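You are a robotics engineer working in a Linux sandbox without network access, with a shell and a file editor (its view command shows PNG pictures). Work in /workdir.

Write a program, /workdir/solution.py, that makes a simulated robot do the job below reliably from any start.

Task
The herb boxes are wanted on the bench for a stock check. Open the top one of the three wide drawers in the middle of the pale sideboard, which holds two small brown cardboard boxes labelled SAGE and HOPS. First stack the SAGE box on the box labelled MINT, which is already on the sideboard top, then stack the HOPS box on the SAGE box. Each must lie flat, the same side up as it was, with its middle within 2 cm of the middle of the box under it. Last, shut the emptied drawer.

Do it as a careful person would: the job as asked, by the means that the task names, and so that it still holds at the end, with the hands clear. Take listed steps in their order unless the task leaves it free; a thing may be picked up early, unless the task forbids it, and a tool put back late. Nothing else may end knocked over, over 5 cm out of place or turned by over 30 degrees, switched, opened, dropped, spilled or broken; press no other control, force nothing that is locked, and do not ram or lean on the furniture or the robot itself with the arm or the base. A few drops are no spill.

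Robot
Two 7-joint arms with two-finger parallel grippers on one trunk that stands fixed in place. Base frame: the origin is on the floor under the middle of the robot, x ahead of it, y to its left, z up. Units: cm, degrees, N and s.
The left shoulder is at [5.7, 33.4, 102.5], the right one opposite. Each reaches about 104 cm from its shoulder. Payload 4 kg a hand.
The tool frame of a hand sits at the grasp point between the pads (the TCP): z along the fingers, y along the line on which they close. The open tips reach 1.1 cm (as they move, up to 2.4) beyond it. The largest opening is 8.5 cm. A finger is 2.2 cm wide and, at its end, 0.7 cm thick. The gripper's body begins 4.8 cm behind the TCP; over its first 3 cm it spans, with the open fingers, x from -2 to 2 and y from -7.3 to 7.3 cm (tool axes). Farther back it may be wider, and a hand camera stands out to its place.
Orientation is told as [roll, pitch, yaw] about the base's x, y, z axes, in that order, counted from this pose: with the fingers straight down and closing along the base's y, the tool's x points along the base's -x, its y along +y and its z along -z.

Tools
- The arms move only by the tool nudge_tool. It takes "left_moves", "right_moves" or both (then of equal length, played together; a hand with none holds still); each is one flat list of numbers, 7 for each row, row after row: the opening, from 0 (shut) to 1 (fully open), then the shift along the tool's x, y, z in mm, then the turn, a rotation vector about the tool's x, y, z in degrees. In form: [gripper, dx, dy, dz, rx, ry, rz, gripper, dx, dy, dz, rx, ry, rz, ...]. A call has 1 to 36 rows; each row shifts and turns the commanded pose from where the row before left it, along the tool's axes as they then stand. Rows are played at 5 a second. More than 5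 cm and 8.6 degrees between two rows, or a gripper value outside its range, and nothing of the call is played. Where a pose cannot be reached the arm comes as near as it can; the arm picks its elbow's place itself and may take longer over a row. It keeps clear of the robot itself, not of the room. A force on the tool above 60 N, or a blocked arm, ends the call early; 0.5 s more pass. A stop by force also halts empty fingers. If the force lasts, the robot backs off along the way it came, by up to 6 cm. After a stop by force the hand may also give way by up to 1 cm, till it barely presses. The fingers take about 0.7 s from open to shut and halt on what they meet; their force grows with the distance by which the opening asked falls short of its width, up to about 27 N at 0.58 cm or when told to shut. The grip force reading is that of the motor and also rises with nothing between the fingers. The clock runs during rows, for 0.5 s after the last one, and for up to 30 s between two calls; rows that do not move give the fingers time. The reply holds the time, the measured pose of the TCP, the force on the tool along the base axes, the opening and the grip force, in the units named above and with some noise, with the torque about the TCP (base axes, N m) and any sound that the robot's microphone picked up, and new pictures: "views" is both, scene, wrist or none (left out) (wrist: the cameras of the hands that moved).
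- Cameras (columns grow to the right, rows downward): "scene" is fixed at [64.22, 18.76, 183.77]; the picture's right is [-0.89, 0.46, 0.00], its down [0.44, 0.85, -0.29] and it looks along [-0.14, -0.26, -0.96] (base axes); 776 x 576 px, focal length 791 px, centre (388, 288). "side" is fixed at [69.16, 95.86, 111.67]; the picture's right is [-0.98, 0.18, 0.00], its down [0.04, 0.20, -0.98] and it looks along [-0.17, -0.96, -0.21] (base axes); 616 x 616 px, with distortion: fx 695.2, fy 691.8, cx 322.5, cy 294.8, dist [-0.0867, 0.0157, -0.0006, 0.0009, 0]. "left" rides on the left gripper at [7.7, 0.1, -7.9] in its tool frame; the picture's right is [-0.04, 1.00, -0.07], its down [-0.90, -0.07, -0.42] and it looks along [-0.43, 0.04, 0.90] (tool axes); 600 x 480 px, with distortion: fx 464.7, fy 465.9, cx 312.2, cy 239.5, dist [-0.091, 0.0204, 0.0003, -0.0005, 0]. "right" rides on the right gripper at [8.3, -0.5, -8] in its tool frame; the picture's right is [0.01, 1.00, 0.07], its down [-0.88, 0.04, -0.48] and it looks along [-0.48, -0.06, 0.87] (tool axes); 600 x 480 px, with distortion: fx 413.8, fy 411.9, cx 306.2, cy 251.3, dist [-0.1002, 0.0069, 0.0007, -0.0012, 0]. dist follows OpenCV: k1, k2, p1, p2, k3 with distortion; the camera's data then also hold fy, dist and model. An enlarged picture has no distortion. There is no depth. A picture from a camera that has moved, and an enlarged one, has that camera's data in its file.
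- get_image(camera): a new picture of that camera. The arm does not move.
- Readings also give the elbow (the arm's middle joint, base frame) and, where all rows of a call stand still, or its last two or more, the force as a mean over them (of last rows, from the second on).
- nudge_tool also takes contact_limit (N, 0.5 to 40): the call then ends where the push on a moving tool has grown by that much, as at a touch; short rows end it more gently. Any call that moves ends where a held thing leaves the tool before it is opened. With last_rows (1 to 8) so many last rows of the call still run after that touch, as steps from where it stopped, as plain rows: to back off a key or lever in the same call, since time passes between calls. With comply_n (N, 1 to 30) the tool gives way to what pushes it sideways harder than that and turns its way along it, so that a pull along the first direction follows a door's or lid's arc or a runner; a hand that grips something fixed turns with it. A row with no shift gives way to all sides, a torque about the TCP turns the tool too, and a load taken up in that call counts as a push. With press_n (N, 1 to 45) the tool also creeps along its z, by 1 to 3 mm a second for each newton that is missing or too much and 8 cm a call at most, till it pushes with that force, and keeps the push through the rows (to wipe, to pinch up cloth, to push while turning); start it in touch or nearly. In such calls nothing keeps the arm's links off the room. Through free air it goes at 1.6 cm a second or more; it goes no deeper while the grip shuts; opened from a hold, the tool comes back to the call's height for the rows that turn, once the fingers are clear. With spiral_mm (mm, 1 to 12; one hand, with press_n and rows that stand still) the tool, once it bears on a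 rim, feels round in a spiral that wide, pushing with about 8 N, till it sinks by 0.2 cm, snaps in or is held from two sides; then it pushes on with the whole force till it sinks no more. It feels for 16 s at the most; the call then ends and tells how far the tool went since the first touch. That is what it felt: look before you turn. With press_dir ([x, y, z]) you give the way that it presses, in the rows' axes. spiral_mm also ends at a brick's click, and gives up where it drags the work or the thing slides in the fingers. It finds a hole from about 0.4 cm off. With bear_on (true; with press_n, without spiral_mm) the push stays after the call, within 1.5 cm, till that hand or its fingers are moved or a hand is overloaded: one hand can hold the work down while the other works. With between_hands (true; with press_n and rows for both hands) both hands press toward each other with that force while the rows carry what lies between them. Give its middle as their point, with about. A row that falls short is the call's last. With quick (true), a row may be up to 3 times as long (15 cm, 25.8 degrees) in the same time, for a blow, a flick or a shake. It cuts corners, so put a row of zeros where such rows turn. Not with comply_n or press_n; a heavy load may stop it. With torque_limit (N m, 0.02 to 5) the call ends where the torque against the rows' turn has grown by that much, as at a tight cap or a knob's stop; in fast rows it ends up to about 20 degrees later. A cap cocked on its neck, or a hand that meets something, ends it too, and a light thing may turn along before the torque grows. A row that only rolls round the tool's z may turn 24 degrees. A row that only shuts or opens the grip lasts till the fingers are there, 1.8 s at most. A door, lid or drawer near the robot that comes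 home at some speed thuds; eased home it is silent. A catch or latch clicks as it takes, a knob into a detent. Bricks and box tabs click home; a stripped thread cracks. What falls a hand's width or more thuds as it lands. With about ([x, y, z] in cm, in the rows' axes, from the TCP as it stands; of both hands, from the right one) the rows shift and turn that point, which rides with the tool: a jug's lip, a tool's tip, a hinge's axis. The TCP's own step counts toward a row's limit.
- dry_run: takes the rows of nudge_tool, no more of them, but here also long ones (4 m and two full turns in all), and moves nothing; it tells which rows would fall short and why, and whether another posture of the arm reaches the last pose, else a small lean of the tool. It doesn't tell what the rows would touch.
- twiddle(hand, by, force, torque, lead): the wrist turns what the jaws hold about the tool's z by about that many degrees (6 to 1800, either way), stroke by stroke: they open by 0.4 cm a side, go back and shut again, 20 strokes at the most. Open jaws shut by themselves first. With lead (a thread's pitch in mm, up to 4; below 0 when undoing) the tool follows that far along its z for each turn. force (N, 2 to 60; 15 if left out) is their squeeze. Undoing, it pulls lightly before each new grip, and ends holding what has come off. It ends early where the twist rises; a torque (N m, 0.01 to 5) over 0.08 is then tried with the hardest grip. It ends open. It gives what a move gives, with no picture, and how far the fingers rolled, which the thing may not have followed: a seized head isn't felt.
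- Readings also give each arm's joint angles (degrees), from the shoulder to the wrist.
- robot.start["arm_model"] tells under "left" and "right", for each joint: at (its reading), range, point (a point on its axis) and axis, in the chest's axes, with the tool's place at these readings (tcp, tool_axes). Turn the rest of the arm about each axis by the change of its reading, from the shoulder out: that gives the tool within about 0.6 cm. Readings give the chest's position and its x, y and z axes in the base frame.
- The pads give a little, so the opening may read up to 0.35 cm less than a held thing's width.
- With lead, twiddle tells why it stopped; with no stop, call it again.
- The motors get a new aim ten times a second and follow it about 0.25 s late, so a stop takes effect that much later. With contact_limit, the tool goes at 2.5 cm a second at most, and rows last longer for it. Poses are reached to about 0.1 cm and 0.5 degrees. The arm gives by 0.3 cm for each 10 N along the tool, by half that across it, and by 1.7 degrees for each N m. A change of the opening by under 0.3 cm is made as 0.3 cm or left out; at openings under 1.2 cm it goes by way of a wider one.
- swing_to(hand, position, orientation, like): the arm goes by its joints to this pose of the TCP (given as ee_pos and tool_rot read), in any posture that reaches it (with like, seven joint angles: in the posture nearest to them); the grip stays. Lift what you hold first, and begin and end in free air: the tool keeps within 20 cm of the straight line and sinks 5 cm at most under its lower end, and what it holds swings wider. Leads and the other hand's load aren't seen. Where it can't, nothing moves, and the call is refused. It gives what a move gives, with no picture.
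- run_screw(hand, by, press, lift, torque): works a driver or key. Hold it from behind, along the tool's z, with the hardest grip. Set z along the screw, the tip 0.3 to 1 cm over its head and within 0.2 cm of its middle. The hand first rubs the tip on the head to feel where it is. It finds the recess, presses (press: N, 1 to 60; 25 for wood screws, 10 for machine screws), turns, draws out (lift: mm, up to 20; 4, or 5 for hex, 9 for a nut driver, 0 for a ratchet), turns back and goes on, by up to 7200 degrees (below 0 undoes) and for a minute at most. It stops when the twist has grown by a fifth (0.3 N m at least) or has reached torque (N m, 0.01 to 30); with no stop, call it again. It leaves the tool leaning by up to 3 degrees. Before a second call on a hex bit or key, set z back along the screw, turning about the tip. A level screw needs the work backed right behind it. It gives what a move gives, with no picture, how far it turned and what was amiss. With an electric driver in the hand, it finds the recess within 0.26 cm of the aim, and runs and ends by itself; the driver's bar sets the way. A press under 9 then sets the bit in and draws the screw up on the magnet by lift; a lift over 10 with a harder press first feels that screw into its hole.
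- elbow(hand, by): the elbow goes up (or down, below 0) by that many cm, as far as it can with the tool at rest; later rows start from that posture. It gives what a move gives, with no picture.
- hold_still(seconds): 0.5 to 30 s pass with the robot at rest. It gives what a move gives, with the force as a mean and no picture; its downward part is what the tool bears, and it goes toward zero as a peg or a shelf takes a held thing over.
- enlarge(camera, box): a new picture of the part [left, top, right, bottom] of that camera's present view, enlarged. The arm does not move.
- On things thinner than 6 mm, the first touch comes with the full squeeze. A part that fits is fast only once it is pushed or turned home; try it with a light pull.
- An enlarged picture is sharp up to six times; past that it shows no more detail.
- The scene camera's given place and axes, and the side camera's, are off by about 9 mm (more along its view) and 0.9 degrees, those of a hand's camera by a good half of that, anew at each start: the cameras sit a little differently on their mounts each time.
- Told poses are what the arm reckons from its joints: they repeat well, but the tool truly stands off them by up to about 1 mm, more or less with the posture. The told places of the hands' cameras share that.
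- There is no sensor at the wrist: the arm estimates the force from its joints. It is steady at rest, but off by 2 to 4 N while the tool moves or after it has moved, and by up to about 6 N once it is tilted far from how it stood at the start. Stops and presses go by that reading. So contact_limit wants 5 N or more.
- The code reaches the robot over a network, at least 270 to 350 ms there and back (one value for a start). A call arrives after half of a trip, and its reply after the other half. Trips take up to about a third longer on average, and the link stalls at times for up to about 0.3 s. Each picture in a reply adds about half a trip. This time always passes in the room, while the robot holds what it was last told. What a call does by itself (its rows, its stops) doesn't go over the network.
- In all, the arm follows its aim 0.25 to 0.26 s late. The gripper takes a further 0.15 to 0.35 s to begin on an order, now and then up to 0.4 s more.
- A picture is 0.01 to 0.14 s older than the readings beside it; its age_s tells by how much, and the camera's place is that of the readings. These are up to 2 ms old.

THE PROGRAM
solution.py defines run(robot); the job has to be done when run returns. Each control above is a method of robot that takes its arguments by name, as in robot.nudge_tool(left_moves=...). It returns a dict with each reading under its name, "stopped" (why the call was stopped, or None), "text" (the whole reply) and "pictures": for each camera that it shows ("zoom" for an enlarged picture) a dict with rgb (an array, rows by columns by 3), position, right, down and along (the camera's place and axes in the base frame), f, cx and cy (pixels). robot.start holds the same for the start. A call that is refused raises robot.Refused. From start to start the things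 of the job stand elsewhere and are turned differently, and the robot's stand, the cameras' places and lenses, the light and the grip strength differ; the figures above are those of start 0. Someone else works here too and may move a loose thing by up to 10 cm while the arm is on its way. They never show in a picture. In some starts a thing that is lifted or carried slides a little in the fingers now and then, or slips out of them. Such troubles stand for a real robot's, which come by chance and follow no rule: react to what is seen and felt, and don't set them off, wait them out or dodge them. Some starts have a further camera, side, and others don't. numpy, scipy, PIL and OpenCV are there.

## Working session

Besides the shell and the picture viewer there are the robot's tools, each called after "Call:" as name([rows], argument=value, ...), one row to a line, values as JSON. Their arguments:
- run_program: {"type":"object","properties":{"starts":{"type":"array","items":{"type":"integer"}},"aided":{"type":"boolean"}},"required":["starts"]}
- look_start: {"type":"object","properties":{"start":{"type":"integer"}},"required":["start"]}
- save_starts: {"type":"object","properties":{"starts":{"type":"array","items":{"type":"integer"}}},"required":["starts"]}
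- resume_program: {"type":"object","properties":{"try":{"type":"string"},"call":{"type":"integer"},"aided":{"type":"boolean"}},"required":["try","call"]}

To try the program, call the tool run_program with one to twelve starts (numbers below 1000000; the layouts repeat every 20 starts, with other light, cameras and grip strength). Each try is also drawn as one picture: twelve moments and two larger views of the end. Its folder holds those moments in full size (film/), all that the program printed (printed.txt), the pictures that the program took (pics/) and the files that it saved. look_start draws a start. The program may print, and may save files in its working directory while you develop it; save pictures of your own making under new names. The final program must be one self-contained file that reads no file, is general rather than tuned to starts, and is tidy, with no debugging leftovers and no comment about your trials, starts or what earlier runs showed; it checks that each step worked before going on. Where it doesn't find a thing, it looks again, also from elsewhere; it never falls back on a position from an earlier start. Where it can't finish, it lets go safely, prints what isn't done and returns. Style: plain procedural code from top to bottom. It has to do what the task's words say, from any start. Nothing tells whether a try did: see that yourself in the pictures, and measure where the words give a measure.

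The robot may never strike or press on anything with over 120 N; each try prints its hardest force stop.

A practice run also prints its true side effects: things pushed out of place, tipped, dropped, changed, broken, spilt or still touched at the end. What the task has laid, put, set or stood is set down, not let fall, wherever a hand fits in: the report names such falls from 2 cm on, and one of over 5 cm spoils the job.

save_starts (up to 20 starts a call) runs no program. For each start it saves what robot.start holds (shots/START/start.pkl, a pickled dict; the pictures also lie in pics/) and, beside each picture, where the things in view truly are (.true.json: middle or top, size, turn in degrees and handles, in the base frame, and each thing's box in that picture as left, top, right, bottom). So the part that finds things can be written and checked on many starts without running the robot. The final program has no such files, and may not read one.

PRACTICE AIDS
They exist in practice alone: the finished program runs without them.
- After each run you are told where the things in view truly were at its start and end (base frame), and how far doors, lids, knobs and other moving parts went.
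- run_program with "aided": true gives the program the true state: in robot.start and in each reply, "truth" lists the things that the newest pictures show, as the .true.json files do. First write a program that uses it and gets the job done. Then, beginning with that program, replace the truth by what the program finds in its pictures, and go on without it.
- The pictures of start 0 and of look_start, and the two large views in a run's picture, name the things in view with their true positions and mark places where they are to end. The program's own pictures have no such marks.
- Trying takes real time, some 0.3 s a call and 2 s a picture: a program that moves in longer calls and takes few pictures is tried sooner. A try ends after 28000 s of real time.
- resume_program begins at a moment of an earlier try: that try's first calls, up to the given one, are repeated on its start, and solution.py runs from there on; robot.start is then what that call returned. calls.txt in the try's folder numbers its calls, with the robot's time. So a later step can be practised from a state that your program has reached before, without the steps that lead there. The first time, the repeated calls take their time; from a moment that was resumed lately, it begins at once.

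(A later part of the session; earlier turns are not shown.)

```bash
cd /workdir && cat src/40_find.py src/50_plan.py
```

```text
# ---------------------------------------------------------------- getting to know the place

def find_sideboard():
    """Finds the sideboard roughly by its knobs, from further places if the first pictures don't show it."""
    views = [state["lens"][hand] for hand in SIDE]
    for aside, yaw, tilt in (22, -15, 8), (30, -35, 20), (20, 10, 0), (None, None, None):
        board, opening = guess_sideboard(views)
        if board is not None:
            state.update(board=board, open=opening)
            if fit_sideboard(views):
                return
            del state["board"]
        for hand in SIDE if aside else ():
            goal = tool_pose([33, aside * SIDE[hand], 114], yaw * SIDE[hand], tilt, (20 - yaw) * SIDE[hand])
            joints = posture(hand, goal)
            if joints is not None and swing(hand, goal, joints):
                views.append(look(hand))
    raise Stuck("the sideboard's knobs were not found")


def stand_by(hand):
    """Puts this hand to the side, where its camera overlooks the sideboard's top."""
    side = SIDE[hand]
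    for x, spin in itertools.product((-12, -18, -24), (180, 160, 200)):
        if travel(hand, state["board"] @ tool_pose([x, 36 * side, 46], -50 * side, 68, spin)):
            return
    raise Stuck(f"the {hand} hand found no way to the side")


def face_point(hand, point, away, tilt, spin, yaw=0.0):
    """Points the hand's camera at the point, as nearly from this distance and side as the arm can."""
    toward = point - state["shoulder"][hand]
    ahead = np.degrees(np.arctan2(toward[1], toward[0])) / 2
    changes = sorted(itertools.product((0, 5, 10, 16, 22), (0, 10, -10, 20, 30, 40), (0, 20, -20, 40, -40)),
                     key=lambda change: 1.5 * change[0] + abs(change[1]) + 0.5 * abs(change[2]))
    for farther, flatter, spun in changes:
        sight = np.array([-0.3, 0, 0.954])
        goal = tool_pose(point, ahead + yaw, tilt + flatter, spin + spun)
        goal = goal @ shift(*-(state["bracket"][hand][:3, 3] + (away + farther) * sight))
        if goal[2, :3] @ sight > -0.45 or posture(hand, goal) is None:
            continue
        if clearance(hand, [goal], hand_points(WIDEST), state["boxes"].values()) > 4 and travel(hand, goal):
            return True
    return False


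def fit_mounts(sightings):
    """Finds the cameras' mount errors that make the sightings of one level box agree; gives the box or None."""
    rough = levelled(camera(sightings[0][0]) @ sightings[0][1])

    def unpack(values):
        mounts = {hand: shift(*v[:3]) @ turn(*v[3:]) for hand, v in zip(SIDE, values[5:].reshape(2, 6))}
        return rough @ shift(*values[:3]) @ turn(z=values[3]), mounts

    def disagreement(values):
        box, mounts = unpack(values)
        terms = [values[4:5] / 0.01, values[5:] / 0.4]
        for view, seen in sightings:
            pose = view["told"] @ mounts[view["hand"]]
            off = apply(inverse(pose), box[:3, 3]) - seen[:3, 3] * (1 + values[4])
            sight = seen[:3, 3] / np.linalg.norm(seen[:3, 3])
            terms += [(off - 0.5 * sight * (off @ sight)) / 0.07, turn_between(box, pose @ seen) / [1.2, 1.2, 0.3]]
        return np.concatenate(terms)

    fit = least_squares(disagreement, np.zeros(17))
    dbg("mounts", fit.x[4:], "res", np.abs(fit.fun[13:]).reshape(-1, 6).max(1))  # DEV
    if np.abs(fit.fun[13:]).max() > 6:
        return None
    box, state["mount"] = unpack(fit.x)
    return box


def calibrate(hand):
    """Looks at the MINT label from several sides, to measure where it is and how the hands' cameras really sit."""
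    for view, level in overviews(drawer_too=False):
        box = labels_at(view, level, ["MINT"]).get("MINT")
        if box is None:
            continue
        state["boxes"]["MINT"] = box
        views = []
        for away, tilt, spin in (28, 5, 0), (22, 25, 90), (30, 55, 180), (24, 25, 260):
            if face_point(hand, box[:3, 3], away, tilt, spin * SIDE[hand]):
                views.append(look_closely(hand, box[:3, 3]))
        travel(hand, over_knobs(hand))
        views.append(look_closely(OTHER[hand], box[:3, 3], 9))
        sightings = [(view, inverse(camera(view)) @ pose) for view in views
                     if (pose := track_label(view, "MINT", box)) is not None]
        hands = [view["hand"] for view, _ in sightings]
        if hands.count(hand) >= 3 and OTHER[hand] in hands and (box := fit_mounts(sightings)) is not None:
            state["boxes"]["MINT"] = box
            return
    raise Stuck("the MINT box could not be measured")


def over_knobs(hand):
    return state["board"] @ tool_pose([-20, 0, 40], 0, 8, 10 * SIDE[hand])


def knob_grasp():
    return state["board"] @ tool_pose([-state["open"] - 0.1, 0, 0.1], 0, 40)


def measure_sideboard(hand):
    """Measures the sideboard again with the calibrated camera, from afar and from near the knob."""
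    state["board"][2, 3] = foot(state["boxes"]["MINT"]) - TOP_Z
    views = []
    for aside in 0, 6, -6:
        for goal in over_knobs(hand), knob_grasp() @ shift(z=-12):
            if travel(hand, goal @ shift(y=aside)):
                views.append(look(hand))
        fit_sideboard(views, keep_height=True)
        if fit_sideboard(views, keep_height=True):
            return
    raise Stuck("the sideboard's knobs could not be measured")


# ---------------------------------------------------------------- keeping track of the boxes

def upright(box):
    """A frame along the box's edges whose z is the one most nearly up, and the box's size along its axes."""
    up = np.abs(box[2, :3]).argmax()
    first, second = [axis for axis in range(3) if axis != up]
    frame = box.copy()
    frame[:3, 0], frame[:3, 2] = box[:3, first], box[:3, up] * np.sign(box[2, up])
    frame[:3, 1] = np.cross(frame[:3, 2], frame[:3, 0])
    return frame, BOX[[first, second, up]]


def lean(box):
    return np.degrees(np.arccos(min(1.0, np.abs(box[2, :3]).max())))


def levelled(box):
    frame = upright(box)[0]
    return shift(*box[:3, 3]) @ turn(z=heading(frame)) @ inverse(frame) @ box


def foot(box):
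    """The height of the box's lowest corner, in the base frame."""
    return box[2, 3] - np.abs(box[2, :3]) @ BOX / 2


def in_drawer(box):
    return on_board(box[:3, 3])[2] < FRONT_TOP_Z


def settled(view, box):
    """The seen box laid flat and moved along the line of sight onto the level that it rests on, if it is near one."""
    if lean(box) > 9:
        return box
    box = levelled(box)
    levels = state["board"][2, 3] + np.add.outer([FLOOR_Z, TOP_Z], BOX[2] * np.arange(3)).ravel()
    rise = min(levels - foot(box), key=abs)
    sight = apply(box, [0, 0, BOX[2] / 2]) - camera(view)[:3, 3]
    along = sight * rise * sight[2] / (sight[2] ** 2 + 20**2)  # from afar, the range is what is least sure
    return shift(*along[:2], rise) @ box if abs(rise) < 1.2 else box


def track_label(view, name, box, reach=4.0):
    """The pose of the named box, whose label should show within reach of where it was; or None."""
    pose = read_label(view, name, box)
    if pose is None and box[2, 2] > 0.9:
        x, y, z = on_board(apply(box, [0, 0, BOX[2] / 2]))
        pose = find_labels(view, (x - reach, x + reach, y - reach, y + reach), z, [name]).get(name)
    dbg("track", name, view["hand"], None if pose is None else show(pose), state.get("last"))  # DEV
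    return pose


def track_box(view, name):
    """The named box's pose near where it was, by its label or else by its edges; or None."""
    box = state["boxes"][name]
    pose = track_label(view, name, box) if box[2, 2] > 0.7 else None
    if pose is None:
        pose, score = fit_outline([view], [box], other_boxes(name))
        dbg("track outline", show(pose), round(score, 2))  # DEV
        if score < 0.35:
            return None
    return settled(view, pose)


def still_there(name):
    """Whether the watching hand's camera shows the box's label where it was."""
    box = state["boxes"][name]
    view = look_closely(OTHER[state["hand"]], box[:3, 3], 10)
    pose = track_label(view, name, box)
    return pose is not None and distance(settled(view, pose), box) < 0.8


def overviews(drawer_too):
    """Pictures of the drawer's floor and the sideboard's top, each with that level, from one place after another."""
    hand, board = state["hand"], state["board"]
    if drawer_too:
        travel(hand, board @ tool_pose([15 - state["open"], 0, 24], 0, -6, 10 * SIDE[hand]))
        grip(hand, WIDEST)
        yield look(hand), FLOOR_Z
    yield look_closely(OTHER[hand], apply(board, [15, 3, TOP_Z + 4]), 19), TOP_Z
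    for point, tilt, spin in (([-8, 0, FLOOR_Z], 45, 0), ([12, 4, TOP_Z], 10, 0), ([16, 2, TOP_Z], 55, 180),
                              ([-20, 0, FLOOR_Z], 0, 0), ([16, 18, TOP_Z], 55, 180), ([16, -14, TOP_Z], 55, 180)):
        if (drawer_too or point[2] == TOP_Z) and face_point(hand, apply(board, point), 38, tilt, spin):
            yield look(hand), point[2]


def area_at(level):
    if level == TOP_Z:
        return TOP_EDGE_X, 40, -22, 30
    return INSIDE_X[0] + 1.5 - state["open"], INSIDE_X[1] - 1.5 - state["open"], 1.5 - INSIDE_Y, INSIDE_Y - 1.5


def labels_at(view, level, names):
    """The poses of those of the named boxes that lie label up on this level, or on other boxes there."""
    found = {}
    for layers in 1, 2, 3:
        if missing := [name for name in names if name not in found]:
            found.update(find_labels(view, area_at(level), level + layers * BOX[2], missing))
    return found


def with_hidden(found):
    """The found boxes, and those that are known to lie under them."""
    found, known = dict(found), state["boxes"]
    for name in sorted(set(known) - set(found), key=lambda name: -known[name][2, 3]):
        for upper, pose in list(found.items()):
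            if covers(pose, known[name]):
                found[name] = known[name]
            elif upper in known and covers(known[upper], known[name]) and abs(pose[2, 3] - known[upper][2, 3]) < 1:
                found[name] = pose @ inverse(known[upper]) @ known[name]
    return found


def take_stock():
    """Brings the poses of all three boxes up to date."""
    labelled, views = {}, {FLOOR_Z: [], TOP_Z: []}
    for view, level in overviews(drawer_too=True):
        views[level].append(view)
        missing = [name for name in LETTERING if name not in labelled]
        labelled.update({name: settled(view, box) for name, box in labels_at(view, level, missing).items()})
        found = with_hidden(labelled)
        while len(found) < 3 and len(views[level]) > 1:
            box = spot_outline(views[level][-2:], area_at(level), level, found.values())
            if box is None:
                break
            found[next(name for name in LETTERING if name not in found)] = settled(view, box)
        if len(found) == 3:
            dbg("stock", {n: show(b) for n, b in found.items()})  # DEV
            state["boxes"] = found
            return
    raise Stuck("a box was not found")


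def other_boxes(name):
    return [box for other, box in state["boxes"].items() if other != name]


def covers(upper, lower):
    return 1.5 < upper[2, 3] - lower[2, 3] < 7 and np.linalg.norm(upper[:2, 3] - lower[:2, 3]) < 4.5


def rests_on(name, under):
    upper, lower = state["boxes"][name], state["boxes"][under]
    return (upper[2, 2] > 0.99 and abs(upper[2, 3] - lower[2, 3] - BOX[2]) < 1
            and np.linalg.norm(upper[:2, 3] - lower[:2, 3]) < 1.2)


# ---------------------------------------------------------------- planning to move a box

def grasps(hand, box, others):
    """The ways in which the hand can take the box, the best first."""
    frame, size = upright(box)
    options = []
    for quarter, pitch, slide in itertools.product(range(4), range(-75, 46, 15), (0, -1.2, 1.2)):
        length, width = size[quarter % 2], size[1 - quarter % 2]
        sine, cosine = np.sin(np.radians(pitch)), np.cos(np.radians(pitch))
        # The box's nearest corner must stay out of the knuckles.
        back = max(0, length / 2 * abs(sine) + slide * sine + GRIP_DEPTH * cosine - 2.3)
        pose = (frame @ turn(z=90 * quarter) @ shift(slide, 0, size[2] / 2 - GRIP_DEPTH)
                @ turn(y=-pitch) @ FINGERS_DOWN @ shift(z=-back))
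        if stretch(hand, pose) > 72:
            continue
        cost = 3.5 * (width > 7) + (pitch / 40) ** 2 + 1.5 * (pitch > 30) + 0.6 * abs(slide) + 2 * failures(pose)
        for play, extra in (2.6, 0), (1.3, 1.2):
            opening = min(WIDEST, width + play)
            room = clearance(hand, [pose, pose @ shift(z=-3), pose @ shift(z=-6)], hand_points(opening), others,
                             foot(box))
            if room > 0.45:
                options.append({"cost": cost + extra + 3 * max(0, 1.6 - room), "pose": pose, "opening": opening,
                                "width": width, "held": inverse(pose) @ box})
            if room > 1.2 or width > 7:
                break
    return sorted(options, key=lambda option: option["cost"])


def failures(pose):
    """How often the hand has failed to get to about this pose."""
    return sum(distance(pose, other) < 2 and np.linalg.norm(turn_between(pose, other)) < 20
               for other in state["failed"])


def way_down(hand, pose, points, others, height):
    """The way by which the hand comes to the pose from this height, and goes back; or None."""
    near = pose @ shift(z=-6)
    x, y, _ = on_board(near[:3, 3])
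    tops = [(x, y), (min(x, 12), y)]
    if in_drawer(pose):
        tops = [(np.clip(x, rim + 5 - state["open"], -rim), y * part) for rim in (9, 13) for part in (1, 0.7, 0.3)]
    ways = []
    for x, y in tops:
        top = standing_at(pose, [*apply(state["board"], [x, y, 0])[:2], max(height, near[2, 3] + 2)])
        ways.append((clearance(hand, steps_along([near, top], 3)[1:] + [top], points, others), [top, near, pose]))
    room, way = max(ways, key=lambda option: min(option[0], 2.5))
    return way if room > 0.7 else None


def plan_lift(hand, grasp, box, others):
    """The way down to this grasp, and the arm's joint angles once it is back up with the box; or two Nones."""
    pose, load = grasp["pose"], apply(grasp["held"], block_points(box_block()))
    highest = max([2 * other[2, 3] - foot(other) for other in others] + [state["board"][2, 3] + TOP_Z])
    way = way_down(hand, pose, np.r_[hand_points(grasp["opening"]), load], others, highest + 3 + pose[2, 3] - foot(box))
    if not way or clearance(hand, [pose @ shift(z=-2), pose @ shift(z=-4)], load, others, foot(box)) < -0.25:
        return None, None
    joints = posture(hand, way[0])
    return way, None if joints is None else follow(hand, joints, steps_along(way + way[1::-1], 3))


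def way_across(hand, joints, start, place, points, others):
    """The low way by which the loaded hand gets from the start to just over the place; or None."""
    hover = shift(z=HOVER) @ place
    for rise in 0, 5:
        high = standing_at(hover, [*hover[:2, 3], max(hover[2, 3], start[2, 3]) + rise])
        way = [standing_at(start, [*start[:2, 3], high[2, 3]]), high, hover]
        steps = steps_along([start, *way], 3)
        if follow(hand, joints, steps + [place]) is not None and clearance(hand, steps, points, others) > 1.2:
            return way
    return None


def plan_move(hand, name, goals):
    """The best grasp and path that put the box into one of the goals, given as (cost, pose); or None."""
    box, others = state["boxes"][name], other_boxes(name)
    pairs = []
    for grasp, (cost, goal) in itertools.product(grasps(hand, box, others), goals):
        place = goal @ inverse(grasp["held"])
        if place[2, 2] < -0.2 and stretch(hand, shift(z=HOVER) @ place) < 72:
            cost += np.linalg.norm(turn_between(box, goal)) / 120 + 0.3 * max(0, stretch(hand, place) - 68)
            pairs.append((cost + grasp["cost"] + 2 * (1 + place[2, 2]), grasp, goal, place))
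    best = None
    for cost, grasp, goal, place in sorted(pairs, key=lambda pair: pair[0]):
        if best and cost >= best["total"]:
            break
        if "way" not in grasp:
            grasp["way"], grasp["joints"] = plan_lift(hand, grasp, box, others)
        if grasp["joints"] is None:
            continue
        leaving = [shift(z=3) @ place, place, place @ shift(z=-3), place @ shift(z=-7)]
        room = clearance(hand, leaving, hand_points(min(WIDEST, grasp["width"] + 1.8)), others, foot(goal))
        cost += 2 * max(0, 1.2 - room)
        if room < 0.45 or (best and cost >= best["total"]):
            continue
        loaded = np.r_[hand_points(grasp["width"]), apply(grasp["held"], block_points(box_block()))]
        if carry := way_across(hand, grasp["joints"], grasp["way"][0], place, loaded, others):
            best = dict(grasp, total=cost, goal=goal, place=place, carry=carry)
    dbg("plan", name, best and (round(best["total"], 2), best["width"], best["opening"], show(best["pose"]), "held", show(best["held"]), "goal", show(best["goal"])))  # DEV
    return best


def goals_on(under):
    """Poses on the middle of this box, the squarer with it the cheaper."""
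    return [(2.5 * abs(np.sin(np.radians(yaw))) ** 0.7, under @ shift(z=BOX[2]) @ turn(z=yaw))
            for yaw in range(0, 360, 15)]


def free_spots(name, level):
    """Points on the sideboard's top or the drawer's floor where this box would be easy to get at, the best first."""
    middle, reach = ([9, 6, level], 12) if level == TOP_Z else ([2 - state["open"] / 2, 0, level], 6)
    offsets = grid([0, 5], np.arange(-reach, reach + 1, 3), [0]).reshape(-1, 3)
    spots = apply(state["board"], middle + offsets)
    room = np.min([np.linalg.norm(spots - other[:3, 3], axis=1) for other in other_boxes(name)], axis=0)
    return spots[np.argsort(0.2 * np.linalg.norm(offsets, axis=1) - np.minimum(room, 14))]


def goals_aside(hand, name):
    """Poses on the sideboard's top from which the box is easy to take again, its label a quarter turn nearer to up."""
    lies = [turn()] if state["boxes"][name][2, 2] > -0.7 else [turn(x=90), turn(x=-90), turn(y=90), turn(y=-90)]
    goals = []
    for (rank, spot), lie, yaw in itertools.product(enumerate(free_spots(name, TOP_Z)[:4]), lies, range(0, 360, 15)):
        goal = shift(*spot) @ shift(z=-foot(lie)) @ turn(z=yaw) @ lie
        closing = goal[:2, 0] if abs(goal[2, 1]) > 0.7 else goal[:2, 1]
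        ahead = (spot - state["shoulder"][hand])[:2]
        goals.append((0.3 * rank + 2 * abs(closing @ ahead) / np.linalg.norm(ahead), goal))
    return goals


def plan_slide(hand, name):
    """The way by which the shut fingertips come down on the box and slide it to a free spot; or None."""
    box, others = state["boxes"][name], other_boxes(name)
    frame, size = upright(box)
    moves = [shift(*spot[:2] - box[:2, 3]) for spot in free_spots(name, FLOOR_Z if in_drawer(box) else TOP_Z)]
    move = max(moves, key=lambda move: min(0.3, clearance(hand, steps_along([box, move @ box], 2.5),
                                                          block_points(box_block()), others, foot(box) - 0.5)))
    points, best = hand_points(0), (0.4, None)
    for tilt, yaw, spin in itertools.product((0, 15, 30, 45), range(-90, 91, 30), (0, 180)):
        pose = tool_pose([0, 0, 0], heading(state["board"]) + yaw, tilt, spin)
        placed = apply(pose, points)
        tip = placed[placed[:, 2] < placed[:, 2].min() + 0.05].mean(axis=0)
        pose = standing_at(pose, apply(frame, [0, 0, size[2] / 2]) - tip)
        sliding = steps_along([pose @ shift(z=-6), pose, move @ pose, move @ pose @ shift(z=-4)], 3)
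        merit = min(2.5, clearance(hand, sliding, points, others, foot(box))) - tilt / 200 - failures(pose)
        if merit > best[0] and (way := way_down(hand, pose, points, others, state["board"][2, 3] + TOP_Z + 8)):
            joints = posture(hand, way[0])
            if joints is not None and follow(hand, joints, steps_along(way[:2], 3) + sliding) is not None:
                best = merit, [*way, move @ pose]
    dbg("slide", name, best[0], best[1] and (show(best[1][2]), show(best[1][3])))  # DEV
    return best[1]
```

```bash
cd /workdir && cat dev/build.sh dev/brief.sh dev/resume.py dev/replay.py; ls dev runs; bash dev/build.sh; tail -80 solution.py
```

```text
cd /workdir
if [ "$1" = final ]; then cat src/*.py | grep -v '# DEV$' > solution.py; else cat src/*.py dev/wrap.py $1 > solution.py; fi
python3 -c "import ast;ast.parse(open('solution.py').read())"; wc -l solution.py
# brief.sh run from to : compact log
sed -e 's/stack_boxes>//; s/open_drawer>//; s/ nudge_tool//; s/ swing_to//; s/ get_image//; s/(.like.*$//; s/np.float64//g; s/{.camera.: .\([a-z]*\).[^}]*}/\1/' runs/$1/log.txt | awk -v a=${2:-0} -v b=${3:-9999} '/^[0-9]/{n=$1} n>=a&&n<=b' | tr -s ' ' | cut -c1-${4:-230}
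"""resume.py run call test.py : solution.py = src + wrapper + state of that moment + test() from the file"""
import sys,pickle,base64,subprocess; sys.path.insert(0,'/workdir/dev')
from replay import *
ns=replay(sys.argv[1],int(sys.argv[2])); st=dict(ns['state']); r=st.pop('robot')
st.setdefault('start',r.start); st['start']={k:v for k,v in st['start'].items() if k not in('pictures','truth')}
st['lens']={h:{k:(np.zeros(v[k].shape[:2]+(0,)) if k=='rgb' else v[k]) for k in v if k not in('log','spots','card')} for h,v in st['lens'].items()}
st['aim']={}
open('/tmp/resume_tail.py','w').write(open(sys.argv[3]).read()+f'''
def _run(robot):
    import base64
    state.update(pickle.loads(base64.b64decode({base64.b64encode(pickle.dumps(st))!r})),robot=robot)
    take_reply(robot.hold_still(seconds=0.5))
    try: test(state['hand'])
    except Stuck as e: print('Stuck',e)
''')
subprocess.run('bash dev/build.sh /tmp/resume_tail.py',shell=True)
"""replay(run_dir, upto=None, src=None) -> namespace of the program after replaying logged replies"""
import pickle, glob, cv2, numpy as np, sys
np.set_printoptions(precision=2,suppress=True,linewidth=200)
class End(BaseException): pass
def decode(e):
    r=dict(e['reply']); r['pictures']={c:{k:(cv2.imdecode(v,1) if k=='rgb' else v) for k,v in p.items()} for c,p in r['pictures'].items()}
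    return r
def loadlog(d): return pickle.load(open(f'/workdir/runs/{d}/log.pkl','rb'))
class Fake:
    class Refused(Exception): pass
    def __init__(s,log,upto): s.log={e['n']:e for e in log}; s.start=decode(log[0]); s.n=0; s.upto=upto or log[-1]['n']
    def out(s,*a): print(*a)
    def __getattr__(s,name):
        def call(**kw):
            s.n+=1
            if s.n>s.upto: s.n-=1; print('END at',name,{k:(np.round(v,1) if k in('position','orientation','like') else '') for k,v in kw.items()}); raise End()
            if s.n not in s.log: raise s.Refused('logged')
            e=s.log[s.n]
            if e['name']!=name: print('DIVERGED',s.n,name,e['name']); raise End()
            return decode(e)
        return call
def source(d=None):
    if d:
        t=open(f'/workdir/runs/{d}/solution.py').read(); return t.split('# ---- development wrapper')[0]
    return ''.join(open(f).read() for f in sorted(glob.glob('/workdir/src/*.py')))
def space(d=None,quiet=False):
    ns={}; exec(compile(source(d),'sol','exec'),ns)
    R=ns['Rotation']
    ns['show']=lambda T: str(np.r_[T[:3,3],R.from_matrix(T[:3,:3]).as_euler('xyz',degrees=True)].round(2).tolist())
    ns['dbg']=(lambda *a:None) if quiet else (lambda *a: print('   #',*a))
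    return ns
def replay(d,upto=None,own=True,quiet=True):
    """own: run the try's own code, then hand its state to the present code"""
    ns=space(d if own else None,quiet); f=Fake(loadlog(d),upto)
    try: ns['run'](f)
    except End: pass
    new=space(); new['state'].update(ns['state']); new['fake']=f
    return new
dev:
base0.py
brief.sh
build.sh
exp2.py
geo.py
iktest.py
kn.py
lab.py
mktpl.py
mont.py
replay.py
resume.py
src_v1
sub.py
t1.py
tpl.txt
wrap.py

runs:
003_start0
004_start1
004_start18
004_start5
005_start0
005_start1
005_start2
005_start4
006_start4
007_start0
007_start1
007_start10
007_start11
007_start12
007_start2
007_start3
007_start5
007_start6
007_start7
007_start8
007_start9
008_start7
010_start18
1461 solution.py
        see_opening(hand)
        grip(hand, 0)
        far = np.interp(state["open"], [5, 25], [0, 1])
        start = state["board"] @ tool_pose([-state["open"] - 2, 0, 10 + 1.5 * far], 0, 40 - 32 * far)
        nearly = state["board"] @ tool_pose([-2, 0, 10], 0, 40)
        if travel(hand, shift(z=11) @ start) and glide(hand, start, step=1.5):
            glide(hand, nearly, step=1.2)
            glide(hand, shift(*state["board"][:3, 0] * 3.5) @ nearly, step=0.25, contact_limit=limit)
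            state["open"] = max(0.0, -on_board(tool(hand)[:3, 3])[0])
            glide(hand, shift(*state["board"][:3, 0] * -4) @ aim(hand), step=1.5)
        grip(hand, WIDEST)
        see_opening(hand)
        if state["open"] < 0.4:
            return
    raise Stuck("the drawer did not go home")


def run(robot):
    state.clear()
    state.update(robot=robot, start=robot.start, boxes={}, failed=[], aim={}, spine={}, width=dict.fromkeys(SIDE, WIDEST),
                 mount=dict.fromkeys(SIDE, np.eye(4)))
    take_reply(robot.start)
    state["lens"] = {hand: as_view(hand, robot.start["pictures"][hand]) for hand in SIDE}
    state["bracket"] = {hand: inverse(tool(hand)) @ state["lens"][hand]["told"] for hand in SIDE}
    joints = {hand: arm_pose(hand, np.zeros(7))[2] for hand in SIDE}
    state["shoulder"] = {hand: np.r_[places[0, :2], places[1, 2]] for hand, places in joints.items()}
    try:
        find_sideboard()
        dbg("board", show(state["board"]), state["open"])  # DEV
        hand = min(SIDE, key=lambda side: abs(np.linalg.norm(state["board"][:3, 3] - state["shoulder"][side]) - 72))
        state["hand"] = hand
        stand_by(OTHER[hand])
        calibrate(hand)
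        dbg("mint", show(state["boxes"]["MINT"]))  # DEV
        measure_sideboard(hand)
        dbg("board", show(state["board"]), state["open"])  # DEV
        open_drawer(hand)
        stack_boxes(hand)
        shut_drawer(hand)
        print("Done", still_there("HOPS"))
    except Stuck as reason:
        print("Not done:", reason)


# ---- development wrapper
import pickle, time
np.set_printoptions(precision=2,suppress=True,linewidth=200)
class Spy:
    def __init__(s,r): s.r=r; s.start=r.start; s.Refused=r.Refused; s.log=[]; s.n=0; s.truth=r.start.get('truth'); s.keep('start',{},r.start)
    def keep(s,name,kw,r):
        if r.get('truth') is not None and r.get('pictures'): s.truth=r['truth']
        import inspect
        who='>'.join(f.function for f in inspect.stack(0)[2:][::-1] if f.function in globals() and f.function not in('run','play'))
        e={k:v for k,v in r.items() if k not in('pictures',)}
        e['pictures']={c:{k:(cv2.imencode('.png',np.ascontiguousarray(v))[1] if k=='rgb' else v) for k,v in p.items()} for c,p in (r.get('pictures') or {}).items()}
        s.log.append(dict(n=s.n,name=name,kw=kw,reply=e,who=who,tag=state.get('tag'),board=state.get('board'),open=state.get('open')))
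        h=kw.get('hand') or ('left' if 'left_moves' in kw else 'right' if 'right_moves' in kw else None)
        if h and h+'_ee_pos' in r:
            ex={k:v for k,v in r.items() if not k.startswith(('left_','right_','chest')) and 'allow a turn' not in k and k not in('text','pictures','truth','clock','stopped','arm_model','head pan, tilt')}
            s.out(s.n,who,name,h,{k:v for k,v in kw.items() if k in('contact_limit','comply_n','press_n')} or '','t',r['clock'],r[h+'_ee_pos'],r[h+'_tool_rot'],'F',r[h+'_force'],'w',r[h+'_grip_width'],r[h+'_grasp_force'],'q',np.round(r[h+'_joint angles']).astype(int),('like',np.round(kw['like']).astype(int)) if 'like' in kw else '',('STOP',r['stopped'][:90]) if r['stopped'] else '',ex or '')
        elif r.get('pictures'):
            s.out(s.n,who,name,kw,[(o['centre'],o.get('yaw'),o.get('tilt')) if 'herb' in o['name'] else o['now'] for o in r.get('truth') or [] if 'herb' in o['name'] or 'top side' in o['name']])
    def out(s,*a):
        with open('log.txt','a') as f: print(*a,file=f)
    def __getattr__(s,name):
        def call(**kw):
            s.n+=1
            try: r=getattr(s.r,name)(**kw)
            except s.Refused as e:
                s.out(s.n,name,'REFUSED',e); raise
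            s.keep(name,kw,r); return r
        return call
def dbg(*a): state['robot'].out('   #',*a)
_run=run
def run(robot):
    spy=Spy(robot); t=time.process_time()
    try: _run(spy)
    finally:
        pickle.dump(spy.log,open('log.pkl','wb')); spy.out('cpu',time.process_time()-t)
def show(T): return str(np.r_[T[:3,3],Rotation.from_matrix(T[:3,:3]).as_euler('xyz',degrees=True)].round(2).tolist())
```

Call:
run_program(starts=[27,28,29,32,13,14,15,16,17,19], aided=true)

```text
start 27: the program ran to its end; ended at 315 s after 105 calls; force stops 0; side effects: none; picture: runs/011_start27/film.png
truly, at the start (base frame, cm): top sideboard drawer middle [73.9, 2.9, 68.4], slid to 5.11 (shut 0.0, open 34.8); dried herb box middle [67.7, 6.6, 88.7], turned -58.0 degrees; left hot plate heat dial middle [68.4, -19.4, 91.0], turned to 210.0 degrees (shut 210.0, open 0.0); right hot plate heat dial middle [67.3, -42.4, 91.0], turned to 210.0 degrees (shut 210.0, open 0.0)
truly, at the end (base frame, cm): top sideboard drawer middle [79.0, 2.6, 68.4], slid to -0.0 (shut 0.0, open 34.8); dried herb box middle [67.6, 6.6, 92.7], turned -59.0 degrees; dried herb box middle [67.7, 6.6, 88.7], turned -58.0 degrees; dried herb box middle [67.9, 6.7, 96.7], turned 122.0 degrees; left hot plate heat dial middle [68.4, -19.4, 91.0], turned to 210.0 degrees (shut 210.0, open 0.0); right hot plate heat dial middle [67.3, -42.4, 91.0], turned to 210.0 degrees (shut 210.0, open 0.0); hot plate middle [81.9, -31.6, 90.9], turned -93.0 degrees; corks drawer middle [97.4, 7.2, 111.6], slid to 0.0 (shut 0.0, open 12.5); copper pan middle [93.9, 32.7, 90.2], turned 71.0 degrees; hot plate cord middle [102.5, -7.6, 88.9]
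truly, parts that move: top sideboard drawer slides from 0 (shut) to 348 (open) mm: 51.1 at the start, -0 to 331.1 on the way, -0 at the end; left hot plate heat dial turns from 210 (shut) to 0 (open) degrees: 210 at the start, 210 to 210 on the way, 210 at the end; right hot plate heat dial turns from 210 (shut) to 0 (open) degrees: 210 at the start, 210 to 210 on the way, 210 at the end; corks drawer slides from 0 (shut) to 125 (open) mm: 0 at the start, 0 to 0 on the way, 0 at the end; vials drawer slides from 0 (shut) to 125 (open) mm: 0 at the start, 0 to 0 on the way, 0 at the end; caps drawer slides from 0 (shut) to 125 (open) mm: 0 at the start, 0 to 0 on the way, 0 at the end; droppers drawer slides from 0 (shut) to 125 (open) mm: 0 at the start, 0 to 0 on the way, 0 at the end; mint drawer slides from 0 (shut) to 125 (open) mm: 0 at the start, 0 to 0 on the way, 0 at the end
Done True

start 28: the program ran to its end; ended at 346 s after 116 calls; force stops 0; side effects: none; picture: runs/011_start28/film.png
truly, at the start (base frame, cm): top sideboard drawer middle [68.1, -12.7, 67.4], slid to 4.26 (shut 0.0, open 34.8); dried herb box middle [63.3, -15.1, 87.7], turned -177.0 degrees; dried herb box middle [74.0, -18.3, 63.3], turned -22.0 degrees; left hot plate heat dial middle [61.8, -35.0, 90.1], turned to 210.0 degrees (shut 210.0, open 0.0); right hot plate heat dial middle [60.8, -58.0, 90.1], turned to 210.0 degrees (shut 210.0, open 0.0); caps drawer middle [91.5, 7.4, 110.7], slid to 0.0 (shut 0.0, open 12.5); hot plate middle [75.4, -47.1, 90.0], turned -93.0 degrees; copper pan middle [87.3, 13.9, 89.2], turned 74.0 degrees; droppers drawer middle [91.5, 7.4, 121.9], slid to 0.0 (shut 0.0, open 12.5); corks drawer middle [90.8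, -8.3, 110.7], slid to 0.0 (shut 0.0, open 12.5); vials drawer middle [90.8, -8.3, 121.9], slid to 0.0 (shut 0.0, open 12.5)
truly, at the end (base frame, cm): top sideboard drawer middle [72.4, -12.9, 67.4], slid to -0.0 (shut 0.0, open 34.8); dried herb box middle [63.2, -15.2, 91.7], turned -178.0 degrees; dried herb box middle [63.1, -15.1, 87.7], turned -177.0 degrees; dried herb box middle [63.3, -15.1, 95.7], turned 1.0 degrees; left hot plate heat dial middle [61.8, -35.0, 90.1], turned to 210.0 degrees (shut 210.0, open 0.0); right hot plate heat dial middle [60.8, -58.0, 90.1], turned to 210.0 degrees (shut 210.0, open 0.0); copper pan middle [87.3, 13.9, 89.2], turned 74.0 degrees; hot plate middle [75.4, -47.1, 90.0], turned -93.0 degrees; corks drawer middle [90.8, -8.3, 110.7], slid to 0.0 (shut 0.0, open 12.5); hot plate cord middle [95.9, -23.1, 88.0]
truly, parts that move: top sideboard drawer slides from 0 (shut) to 348 (open) mm: 42.6 at the start, -0 to 325.9 on the way, -0 at the end; left hot plate heat dial turns from 210 (shut) to 0 (open) degrees: 210 at the start, 210 to 210 on the way, 210 at the end; right hot plate heat dial turns from 210 (shut) to 0 (open) degrees: 210 at the start, 210 to 210 on the way, 210 at the end; caps drawer slides from 0 (shut) to 125 (open) mm: 0 at the start, 0 to 0 on the way, 0 at the end; droppers drawer slides from 0 (shut) to 125 (open) mm: 0 at the start, 0 to 0 on the way, 0 at the end; corks drawer slides from 0 (shut) to 125 (open) mm: 0 at the start, 0 to 0 on the way, 0 at the end; vials drawer slides from 0 (shut) to 125 (open) mm: 0 at the start, 0 to 0 on the way, 0 at the end; middle sideboard drawer slides from 0 (shut) to 348 (open) mm: 0 at the start, 0 to 0 on the way, 0 at the end
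Done True

start 29: the program ran to its end; ended at 266 s after 97 calls; force stops 0; side effects: none; picture: runs/011_start29/film.png
truly, at the start (base frame, cm): top sideboard drawer middle [69.0, -2.3, 68.6], slid to 3.44 (shut 0.0, open 34.8); dried herb box middle [68.9, 4.2, 64.5], turned 138.0 degrees; dried herb box middle [69.4, 2.0, 88.9], turned -81.0 degrees; dried herb box middle [73.8, -10.4, 64.5], turned -124.0 degrees; left hot plate heat dial middle [60.6, -24.1, 91.3], turned to 210.0 degrees (shut 210.0, open 0.0); right hot plate heat dial middle [58.2, -46.9, 91.3], turned to 210.0 degrees (shut 210.0, open 0.0); hot plate middle [73.5, -37.0, 91.2], turned -96.0 degrees
truly, at the end (base frame, cm): top sideboard drawer middle [72.4, -2.7, 68.6], slid to -0.0 (shut 0.0, open 34.8); dried herb box middle [69.4, 1.9, 92.9], turned -82.0 degrees; dried herb box middle [69.4, 2.0, 88.9], turned -82.0 degrees; dried herb box middle [69.4, 2.0, 96.9], turned -82.0 degrees; left hot plate heat dial middle [60.6, -24.1, 91.3], turned to 210.0 degrees (shut 210.0, open 0.0); right hot plate heat dial middle [58.2, -46.9, 91.3], turned to 210.0 degrees (shut 210.0, open 0.0); copper pan middle [88.6, 21.2, 90.4], turned 106.0 degrees; hot plate middle [73.5, -37.0, 91.2], turned -96.0 degrees; corks drawer middle [91.1, 0.9, 111.9], slid to 0.0 (shut 0.0, open 12.5); hot plate cord middle [95.3, -14.2, 89.2]
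truly, parts that move: top sideboard drawer slides from 0 (shut) to 348 (open) mm: 34.4 at the start, -0 to 333.1 on the way, -0 at the end; left hot plate heat dial turns from 210 (shut) to 0 (open) degrees: 210 at the start, 210 to 210 on the way, 210 at the end; right hot plate heat dial turns from 210 (shut) to 0 (open) degrees: 210 at the start, 210 to 210 on the way, 210 at the end; corks drawer slides from 0 (shut) to 125 (open) mm: 0 at the start, 0 to 0 on the way, 0 at the end; vials drawer slides from 0 (shut) to 125 (open) mm: 0 at the start, 0 to 0 on the way, 0 at the end; caps drawer slides from 0 (shut) to 125 (open) mm: 0 at the start, 0 to 0 on the way, 0 at the end; droppers drawer slides from 0 (shut) to 125 (open) mm: 0 at the start, 0 to 0 on the way, 0 at the end; mint drawer slides from 0 (shut) to 125 (open) mm: 0 at the start, 0 to 0 on the way, 0 at the end
Done True

start 32: the program ran to its end; ended at 299 s after 107 calls; force stops 0; side effects: none; picture: runs/011_start32/film.png
truly, at the start (base frame, cm): top sideboard drawer middle [75.7, 0.2, 68.5], slid to 6.41 (shut 0.0, open 34.8); dried herb box middle [83.2, 8.1, 64.4], turned 152.0 degrees; dried herb box middle [77.9, 1.1, 88.8], turned -4.0 degrees; dried herb box middle [87.3, -7.9, 64.4], turned 135.0 degrees; left hot plate heat dial middle [72.8, -22.3, 91.1], turned to 210.0 degrees (shut 210.0, open 0.0)
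truly, at the end (base frame, cm): top sideboard drawer middle [48.4, -0.2, 68.5], slid to 33.68 (shut 0.0, open 34.8); dried herb box middle [77.8, 0.9, 92.8], turned 42.0 degrees; dried herb box middle [77.9, 1.1, 88.8], turned -4.0 degrees; dried herb box middle [67.4, 10.8, 64.4], turned -90.0 degrees; right hot plate heat dial middle [73.2, -45.3, 91.1], turned to 210.0 degrees (shut 210.0, open 0.0); left hot plate heat dial middle [72.8, -22.3, 91.1], turned to 210.0 degrees (shut 210.0, open 0.0); hot plate middle [87.1, -33.6, 91.1], turned -89.0 degrees
truly, parts that move: top sideboard drawer slides from 0 (shut) to 348 (open) mm: 64.1 at the start, 64.1 to 336.8 on the way, 336.8 at the end; left hot plate heat dial turns from 210 (shut) to 0 (open) degrees: 210 at the start, 210 to 210 on the way, 210 at the end; right hot plate heat dial turns from 210 (shut) to 0 (open) degrees: 210 at the start, 210 to 210 on the way, 210 at the end; corks drawer slides from 0 (shut) to 125 (open) mm: 0 at the start, 0 to 0 on the way, 0 at the end; vials drawer slides from 0 (shut) to 125 (open) mm: 0 at the start, 0 to 0 on the way, 0 at the end; caps drawer slides from 0 (shut) to 125 (open) mm: 0 at the start, 0 to 0 on the way, 0 at the end; droppers drawer slides from 0 (shut) to 125 (open) mm: 0 at the start, 0 to 0 on the way, 0 at the end; tins drawer slides from 0 (shut) to 125 (open) mm: 0 at the start, 0 to 0 on the way, 0 at the end
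Not done: the hand can't get at the HOPS box

start 13: the program ran to its end; ended at 338 s after 123 calls; force stops 0; side effects: none; picture: runs/011_start13/film.png
truly, at the start (base frame, cm): top sideboard drawer middle [76.6, 1.6, 67.7], slid to 6.79 (shut 0.0, open 34.8); dried herb box middle [75.2, 5.1, 88.0], turned 19.0 degrees; dried herb box middle [73.5, 3.7, 63.5], turned -43.0 degrees; left hot plate heat dial middle [75.2, -21.0, 90.3], turned to 210.0 degrees (shut 210.0, open 0.0)
truly, at the end (base frame, cm): top sideboard drawer middle [83.4, 2.0, 67.7], slid to -0.0 (shut 0.0, open 34.8); dried herb box middle [75.2, 4.9, 92.0], turned -160.0 degrees; dried herb box middle [75.2, 5.3, 88.0], turned 19.0 degrees; dried herb box middle [75.3, 4.9, 96.0], turned -11.0 degrees; left hot plate heat dial middle [75.2, -21.0, 90.3], turned to 210.0 degrees (shut 210.0, open 0.0); right hot plate heat dial middle [76.5, -44.0, 90.3], turned to 210.0 degrees (shut 210.0, open 0.0); hot plate middle [89.9, -31.7, 90.2], turned -87.0 degrees; corks drawer middle [101.3, 8.5, 110.9], slid to 0.0 (shut 0.0, open 12.5); hot plate cord middle [107.9, -5.7, 88.3]
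truly, parts that move: top sideboard drawer slides from 0 (shut) to 348 (open) mm: 67.9 at the start, -0 to 331.8 on the way, -0 at the end; left hot plate heat dial turns from 210 (shut) to 0 (open) degrees: 210 at the start, 210 to 210 on the way, 210 at the end; right hot plate heat dial turns from 210 (shut) to 0 (open) degrees: 210 at the start, 210 to 210 on the way, 210 at the end; middle sideboard drawer slides from 0 (shut) to 348 (open) mm: 0 at the start, 0 to 0 on the way, 0 at the end; left sideboard door turns from 0 (shut) to 108 (open) degrees: 0 at the start, 0 to 0 on the way, 0 at the end; corks drawer slides from 0 (shut) to 125 (open) mm: 0 at the start, 0 to 0 on the way, 0 at the end
Done True

start 14: the program ran to its end; ended at 303 s after 103 calls; force stops 0; side effects: none; picture: runs/011_start14/film.png
truly, at the start (base frame, cm): top sideboard drawer middle [78.4, -5.6, 68.4], slid to 6.35 (shut 0.0, open 34.8); dried herb box middle [75.5, 6.6, 64.3], turned -177.0 degrees; dried herb box middle [71.7, -3.5, 88.7], turned -72.0 degrees; left hot plate heat dial middle [72.7, -27.6, 91.1], turned to 210.0 degrees (shut 210.0, open 0.0)
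truly, at the end (base frame, cm): top sideboard drawer middle [84.7, -6.3, 68.4], slid to -0.0 (shut 0.0, open 34.8); dried herb box middle [71.7, -3.3, 92.7], turned 108.0 degrees; dried herb box middle [71.7, -3.5, 88.7], turned -72.0 degrees; dried herb box middle [71.7, -3.2, 96.7], turned 138.0 degrees; left hot plate heat dial middle [72.7, -27.6, 91.1], turned to 210.0 degrees (shut 210.0, open 0.0); hot plate middle [85.5, -40.6, 91.0], turned -96.0 degrees
truly, parts that move: top sideboard drawer slides from 0 (shut) to 348 (open) mm: 63.5 at the start, -0 to 333.7 on the way, -0 at the end; left hot plate heat dial turns from 210 (shut) to 0 (open) degrees: 210 at the start, 210 to 210 on the way, 210 at the end; corks drawer slides from 0 (shut) to 125 (open) mm: 0 at the start, 0 to 0 on the way, 0 at the end; caps drawer slides from 0 (shut) to 125 (open) mm: 0 at the start, 0 to 0 on the way, 0 at the end; middle sideboard drawer slides from 0 (shut) to 348 (open) mm: 0 at the start, 0 to 0 on the way, 0 at the end; left sideboard door turns from 0 (shut) to 108 (open) degrees: 0 at the start, 0 to 0 on the way, 0 at the end; right sideboard door turns from 0 (shut) to 108 (open) degrees: 0 at the start, 0 to 0 on the way, 0 at the end
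Done True

start 15: the program ran to its end; ended at 338 s after 112 calls; force stops 0; side effects: none; picture: runs/011_start15/film.png
truly, at the start (base frame, cm): top sideboard drawer middle [77.4, -2.2, 66.8], slid to 5.13 (shut 0.0, open 34.8); dried herb box middle [73.2, -6.6, 87.1], turned -21.0 degrees; dried herb box middle [84.1, -9.6, 62.6], turned -159.0 degrees; left hot plate heat dial middle [71.8, -24.5, 89.4], turned to 210.0 degrees (shut 210.0, open 0.0)
truly, at the end (base frame, cm): top sideboard drawer middle [82.5, -2.5, 66.8], slid to -0.0 (shut 0.0, open 34.8); dried herb box middle [73.2, -6.5, 91.1], turned 158.0 degrees; dried herb box middle [73.1, -6.6, 87.1], turned -21.0 degrees; dried herb box middle [73.0, -6.4, 95.1], turned -171.0 degrees; left hot plate heat dial middle [71.8, -24.5, 89.4], turned to 210.0 degrees (shut 210.0, open 0.0); hot plate middle [85.3, -36.7, 89.3], turned -93.0 degrees; copper pan middle [96.8, 23.1, 88.6], turned 147.0 degrees; corks drawer middle [101.0, 2.0, 110.0], slid to 0.0 (shut 0.0, open 12.5); hot plate cord middle [106.0, -12.8, 87.4]
truly, parts that move: top sideboard drawer slides from 0 (shut) to 348 (open) mm: 51.3 at the start, -0 to 329 on the way, -0 at the end; left hot plate heat dial turns from 210 (shut) to 0 (open) degrees: 210 at the start, 210 to 210 on the way, 210 at the end; corks drawer slides from 0 (shut) to 125 (open) mm: 0 at the start, 0 to 0 on the way, 0 at the end; vials drawer slides from 0 (shut) to 125 (open) mm: 0 at the start, 0 to 0 on the way, 0 at the end; caps drawer slides from 0 (shut) to 125 (open) mm: 0 at the start, 0 to 0 on the way, 0 at the end; mint drawer slides from 0 (shut) to 125 (open) mm: 0 at the start, 0 to 0 on the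 way, 0 at the end; middle sideboard drawer slides from 0 (shut) to 348 (open) mm: 0 at the start, 0 to 0 on the way, 0 at the end; left sideboard door turns from 0 (shut) to 108 (open) degrees: 0 at the start, 0 to 0 on the way, 0 at the end
Done True

start 16: the program ran to its end; ended at 289 s after 99 calls; force stops 0; side effects: none; picture: runs/011_start16/film.png
truly, at the start (base frame, cm): top sideboard drawer middle [78.6, -4.6, 66.7], slid to 0.0 (shut 0.0, open 34.8); dried herb box middle [66.9, -7.5, 87.0], turned -37.0 degrees; left hot plate heat dial middle [70.7, -27.8, 89.4], turned to 210.0 degrees (shut 210.0, open 0.0); right hot plate heat dial middle [72.4, -50.7, 89.4], turned to 210.0 degrees (shut 210.0, open 0.0); hot plate middle [85.6, -38.2, 89.3], turned -86.0 degrees
truly, at the end (base frame, cm): top sideboard drawer middle [78.6, -4.6, 66.7], slid to -0.0 (shut 0.0, open 34.8); dried herb box middle [66.8, -7.4, 91.0], turned -37.0 degrees; dried herb box middle [66.9, -7.5, 87.0], turned -37.0 degrees; dried herb box middle [66.7, -7.3, 95.0], turned -38.0 degrees; left hot plate heat dial middle [70.7, -27.8, 89.4], turned to 210.0 degrees (shut 210.0, open 0.0); hot plate middle [85.6, -38.2, 89.3], turned -86.0 degrees; corks drawer middle [96.4, 2.2, 110.0], slid to 0.0 (shut 0.0, open 12.5); hot plate cord middle [103.2, -11.9, 87.3]
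truly, parts that move: top sideboard drawer slides from 0 (shut) to 348 (open) mm: 0 at the start, 0 to 332.3 on the way, -0 at the end; left hot plate heat dial turns from 210 (shut) to 0 (open) degrees: 210 at the start, 210 to 210 on the way, 210 at the end; right hot plate heat dial turns from 210 (shut) to 0 (open) degrees: 210 at the start, 210 to 210 on the way, 210 at the end; corks drawer slides from 0 (shut) to 125 (open) mm: 0 at the start, 0 to 0 on the way, 0 at the end; vials drawer slides from 0 (shut) to 125 (open) mm: 0 at the start, 0 to 0 on the way, 0 at the end; mint drawer slides from 0 (shut) to 125 (open) mm: 0 at the start, 0 to 0 on the way, 0 at the end; middle sideboard drawer slides from 0 (shut) to 348 (open) mm: 0 at the start, 0 to 0 on the way, 0 at the end; left sideboard door turns from 0 (shut) to 108 (open) degrees: 0 at the start, 0 to 0 on the way, 0 at the end
Done True

start 17: the program ran to its end; ended at 285 s after 100 calls; force stops 0; side effects: none; picture: runs/011_start17/film.png
truly, at the start (base frame, cm): top sideboard drawer middle [82.6, -13.5, 68.0], slid to 2.59 (shut 0.0, open 34.8); dried herb box middle [76.1, -16.7, 88.3], turned -163.0 degrees; dried herb box middle [77.6, -21.0, 63.9], turned -4.0 degrees; left hot plate heat dial middle [72.9, -34.9, 90.6], turned to 210.0 degrees (shut 210.0, open 0.0); right hot plate heat dial middle [70.1, -57.8, 90.6], turned to 210.0 degrees (shut 210.0, open 0.0); hot plate middle [85.5, -48.1, 90.6], turned -97.0 degrees
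truly, at the end (base frame, cm): top sideboard drawer middle [85.2, -13.8, 68.0], slid to -0.0 (shut 0.0, open 34.8); dried herb box middle [76.0, -16.5, 92.3], turned 17.0 degrees; dried herb box middle [76.1, -16.7, 88.3], turned -163.0 degrees; dried herb box middle [75.8, -16.4, 96.3], turned -163.0 degrees; left hot plate heat dial middle [72.9, -34.9, 90.6], turned to 210.0 degrees (shut 210.0, open 0.0); copper pan middle [101.0, 10.3, 89.8], turned 107.0 degrees; hot plate middle [85.5, -48.1, 90.6], turned -97.0 degrees; corks drawer middle [103.9, -10.6, 111.3], slid to 0.0 (shut 0.0, open 12.5); hot plate cord middle [107.8, -25.7, 88.6]
truly, parts that move: top sideboard drawer slides from 0 (shut) to 348 (open) mm: 25.9 at the start, -0 to 328.7 on the way, -0 at the end; left hot plate heat dial turns from 210 (shut) to 0 (open) degrees: 210 at the start, 210 to 210 on the way, 210 at the end; right hot plate heat dial turns from 210 (shut) to 0 (open) degrees: 210 at the start, 210 to 210 on the way, 210 at the end; corks drawer slides from 0 (shut) to 125 (open) mm: 0 at the start, 0 to 0 on the way, 0 at the end; vials drawer slides from 0 (shut) to 125 (open) mm: 0 at the start, 0 to 0 on the way, 0 at the end; caps drawer slides from 0 (shut) to 125 (open) mm: 0 at the start, 0 to 0 on the way, 0 at the end; mint drawer slides from 0 (shut) to 125 (open) mm: 0 at the start, 0 to 0 on the way, 0 at the end; droppers drawer slides from 0 (shut) to 125 (open) mm: 0 at the start, 0 to 0 on the way, 0 at the end
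Done True

start 19: the program ran to its end; ended at 262 s after 94 calls; force stops 0; side effects: none; picture: runs/011_start19/film.png
truly, at the start (base frame, cm): top sideboard drawer middle [83.1, -7.2, 67.9], slid to 0.0 (shut 0.0, open 34.8); dried herb box middle [78.5, -3.4, 88.2], turned -143.0 degrees; left hot plate heat dial middle [74.3, -30.0, 90.5], turned to 210.0 degrees (shut 210.0, open 0.0)
truly, at the end (base frame, cm): top sideboard drawer middle [83.1, -7.2, 67.9], slid to -0.0 (shut 0.0, open 34.8); dried herb box middle [78.5, -3.5, 92.2], turned 82.0 degrees; dried herb box middle [78.5, -3.4, 88.2], turned -143.0 degrees; dried herb box middle [78.6, -3.5, 96.2], turned -99.0 degrees; left hot plate heat dial middle [74.3, -30.0, 90.5], turned to 210.0 degrees (shut 210.0, open 0.0); hot plate middle [88.8, -41.0, 90.4], turned -88.0 degrees; corks drawer middle [101.1, -1.1, 111.1], slid to 0.0 (shut 0.0, open 12.5); hot plate cord middle [107.4, -15.5, 88.5]
truly, parts that move: top sideboard drawer slides from 0 (shut) to 348 (open) mm: 0 at the start, 0 to 331 on the way, -0 at the end; left hot plate heat dial turns from 210 (shut) to 0 (open) degrees: 210 at the start, 210 to 210 on the way, 210 at the end; corks drawer slides from 0 (shut) to 125 (open) mm: 0 at the start, 0 to 0 on the way, 0 at the end; vials drawer slides from 0 (shut) to 125 (open) mm: 0 at the start, 0 to 0 on the way, 0 at the end; mint drawer slides from 0 (shut) to 125 (open) mm: 0 at the start, 0 to 0 on the way, 0 at the end; middle sideboard drawer slides from 0 (shut) to 348 (open) mm: 0 at the start, 0 to 0 on the way, 0 at the end; left sideboard door turns from 0 (shut) to 108 (open) degrees: 0 at the start, 0 to 0 on the way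, 0 at the end; right hot plate heat dial turns from 210 (shut) to 0 (open) degrees: 210 at the start, 210 to 210 on the way, 210 at the end
Done True
```

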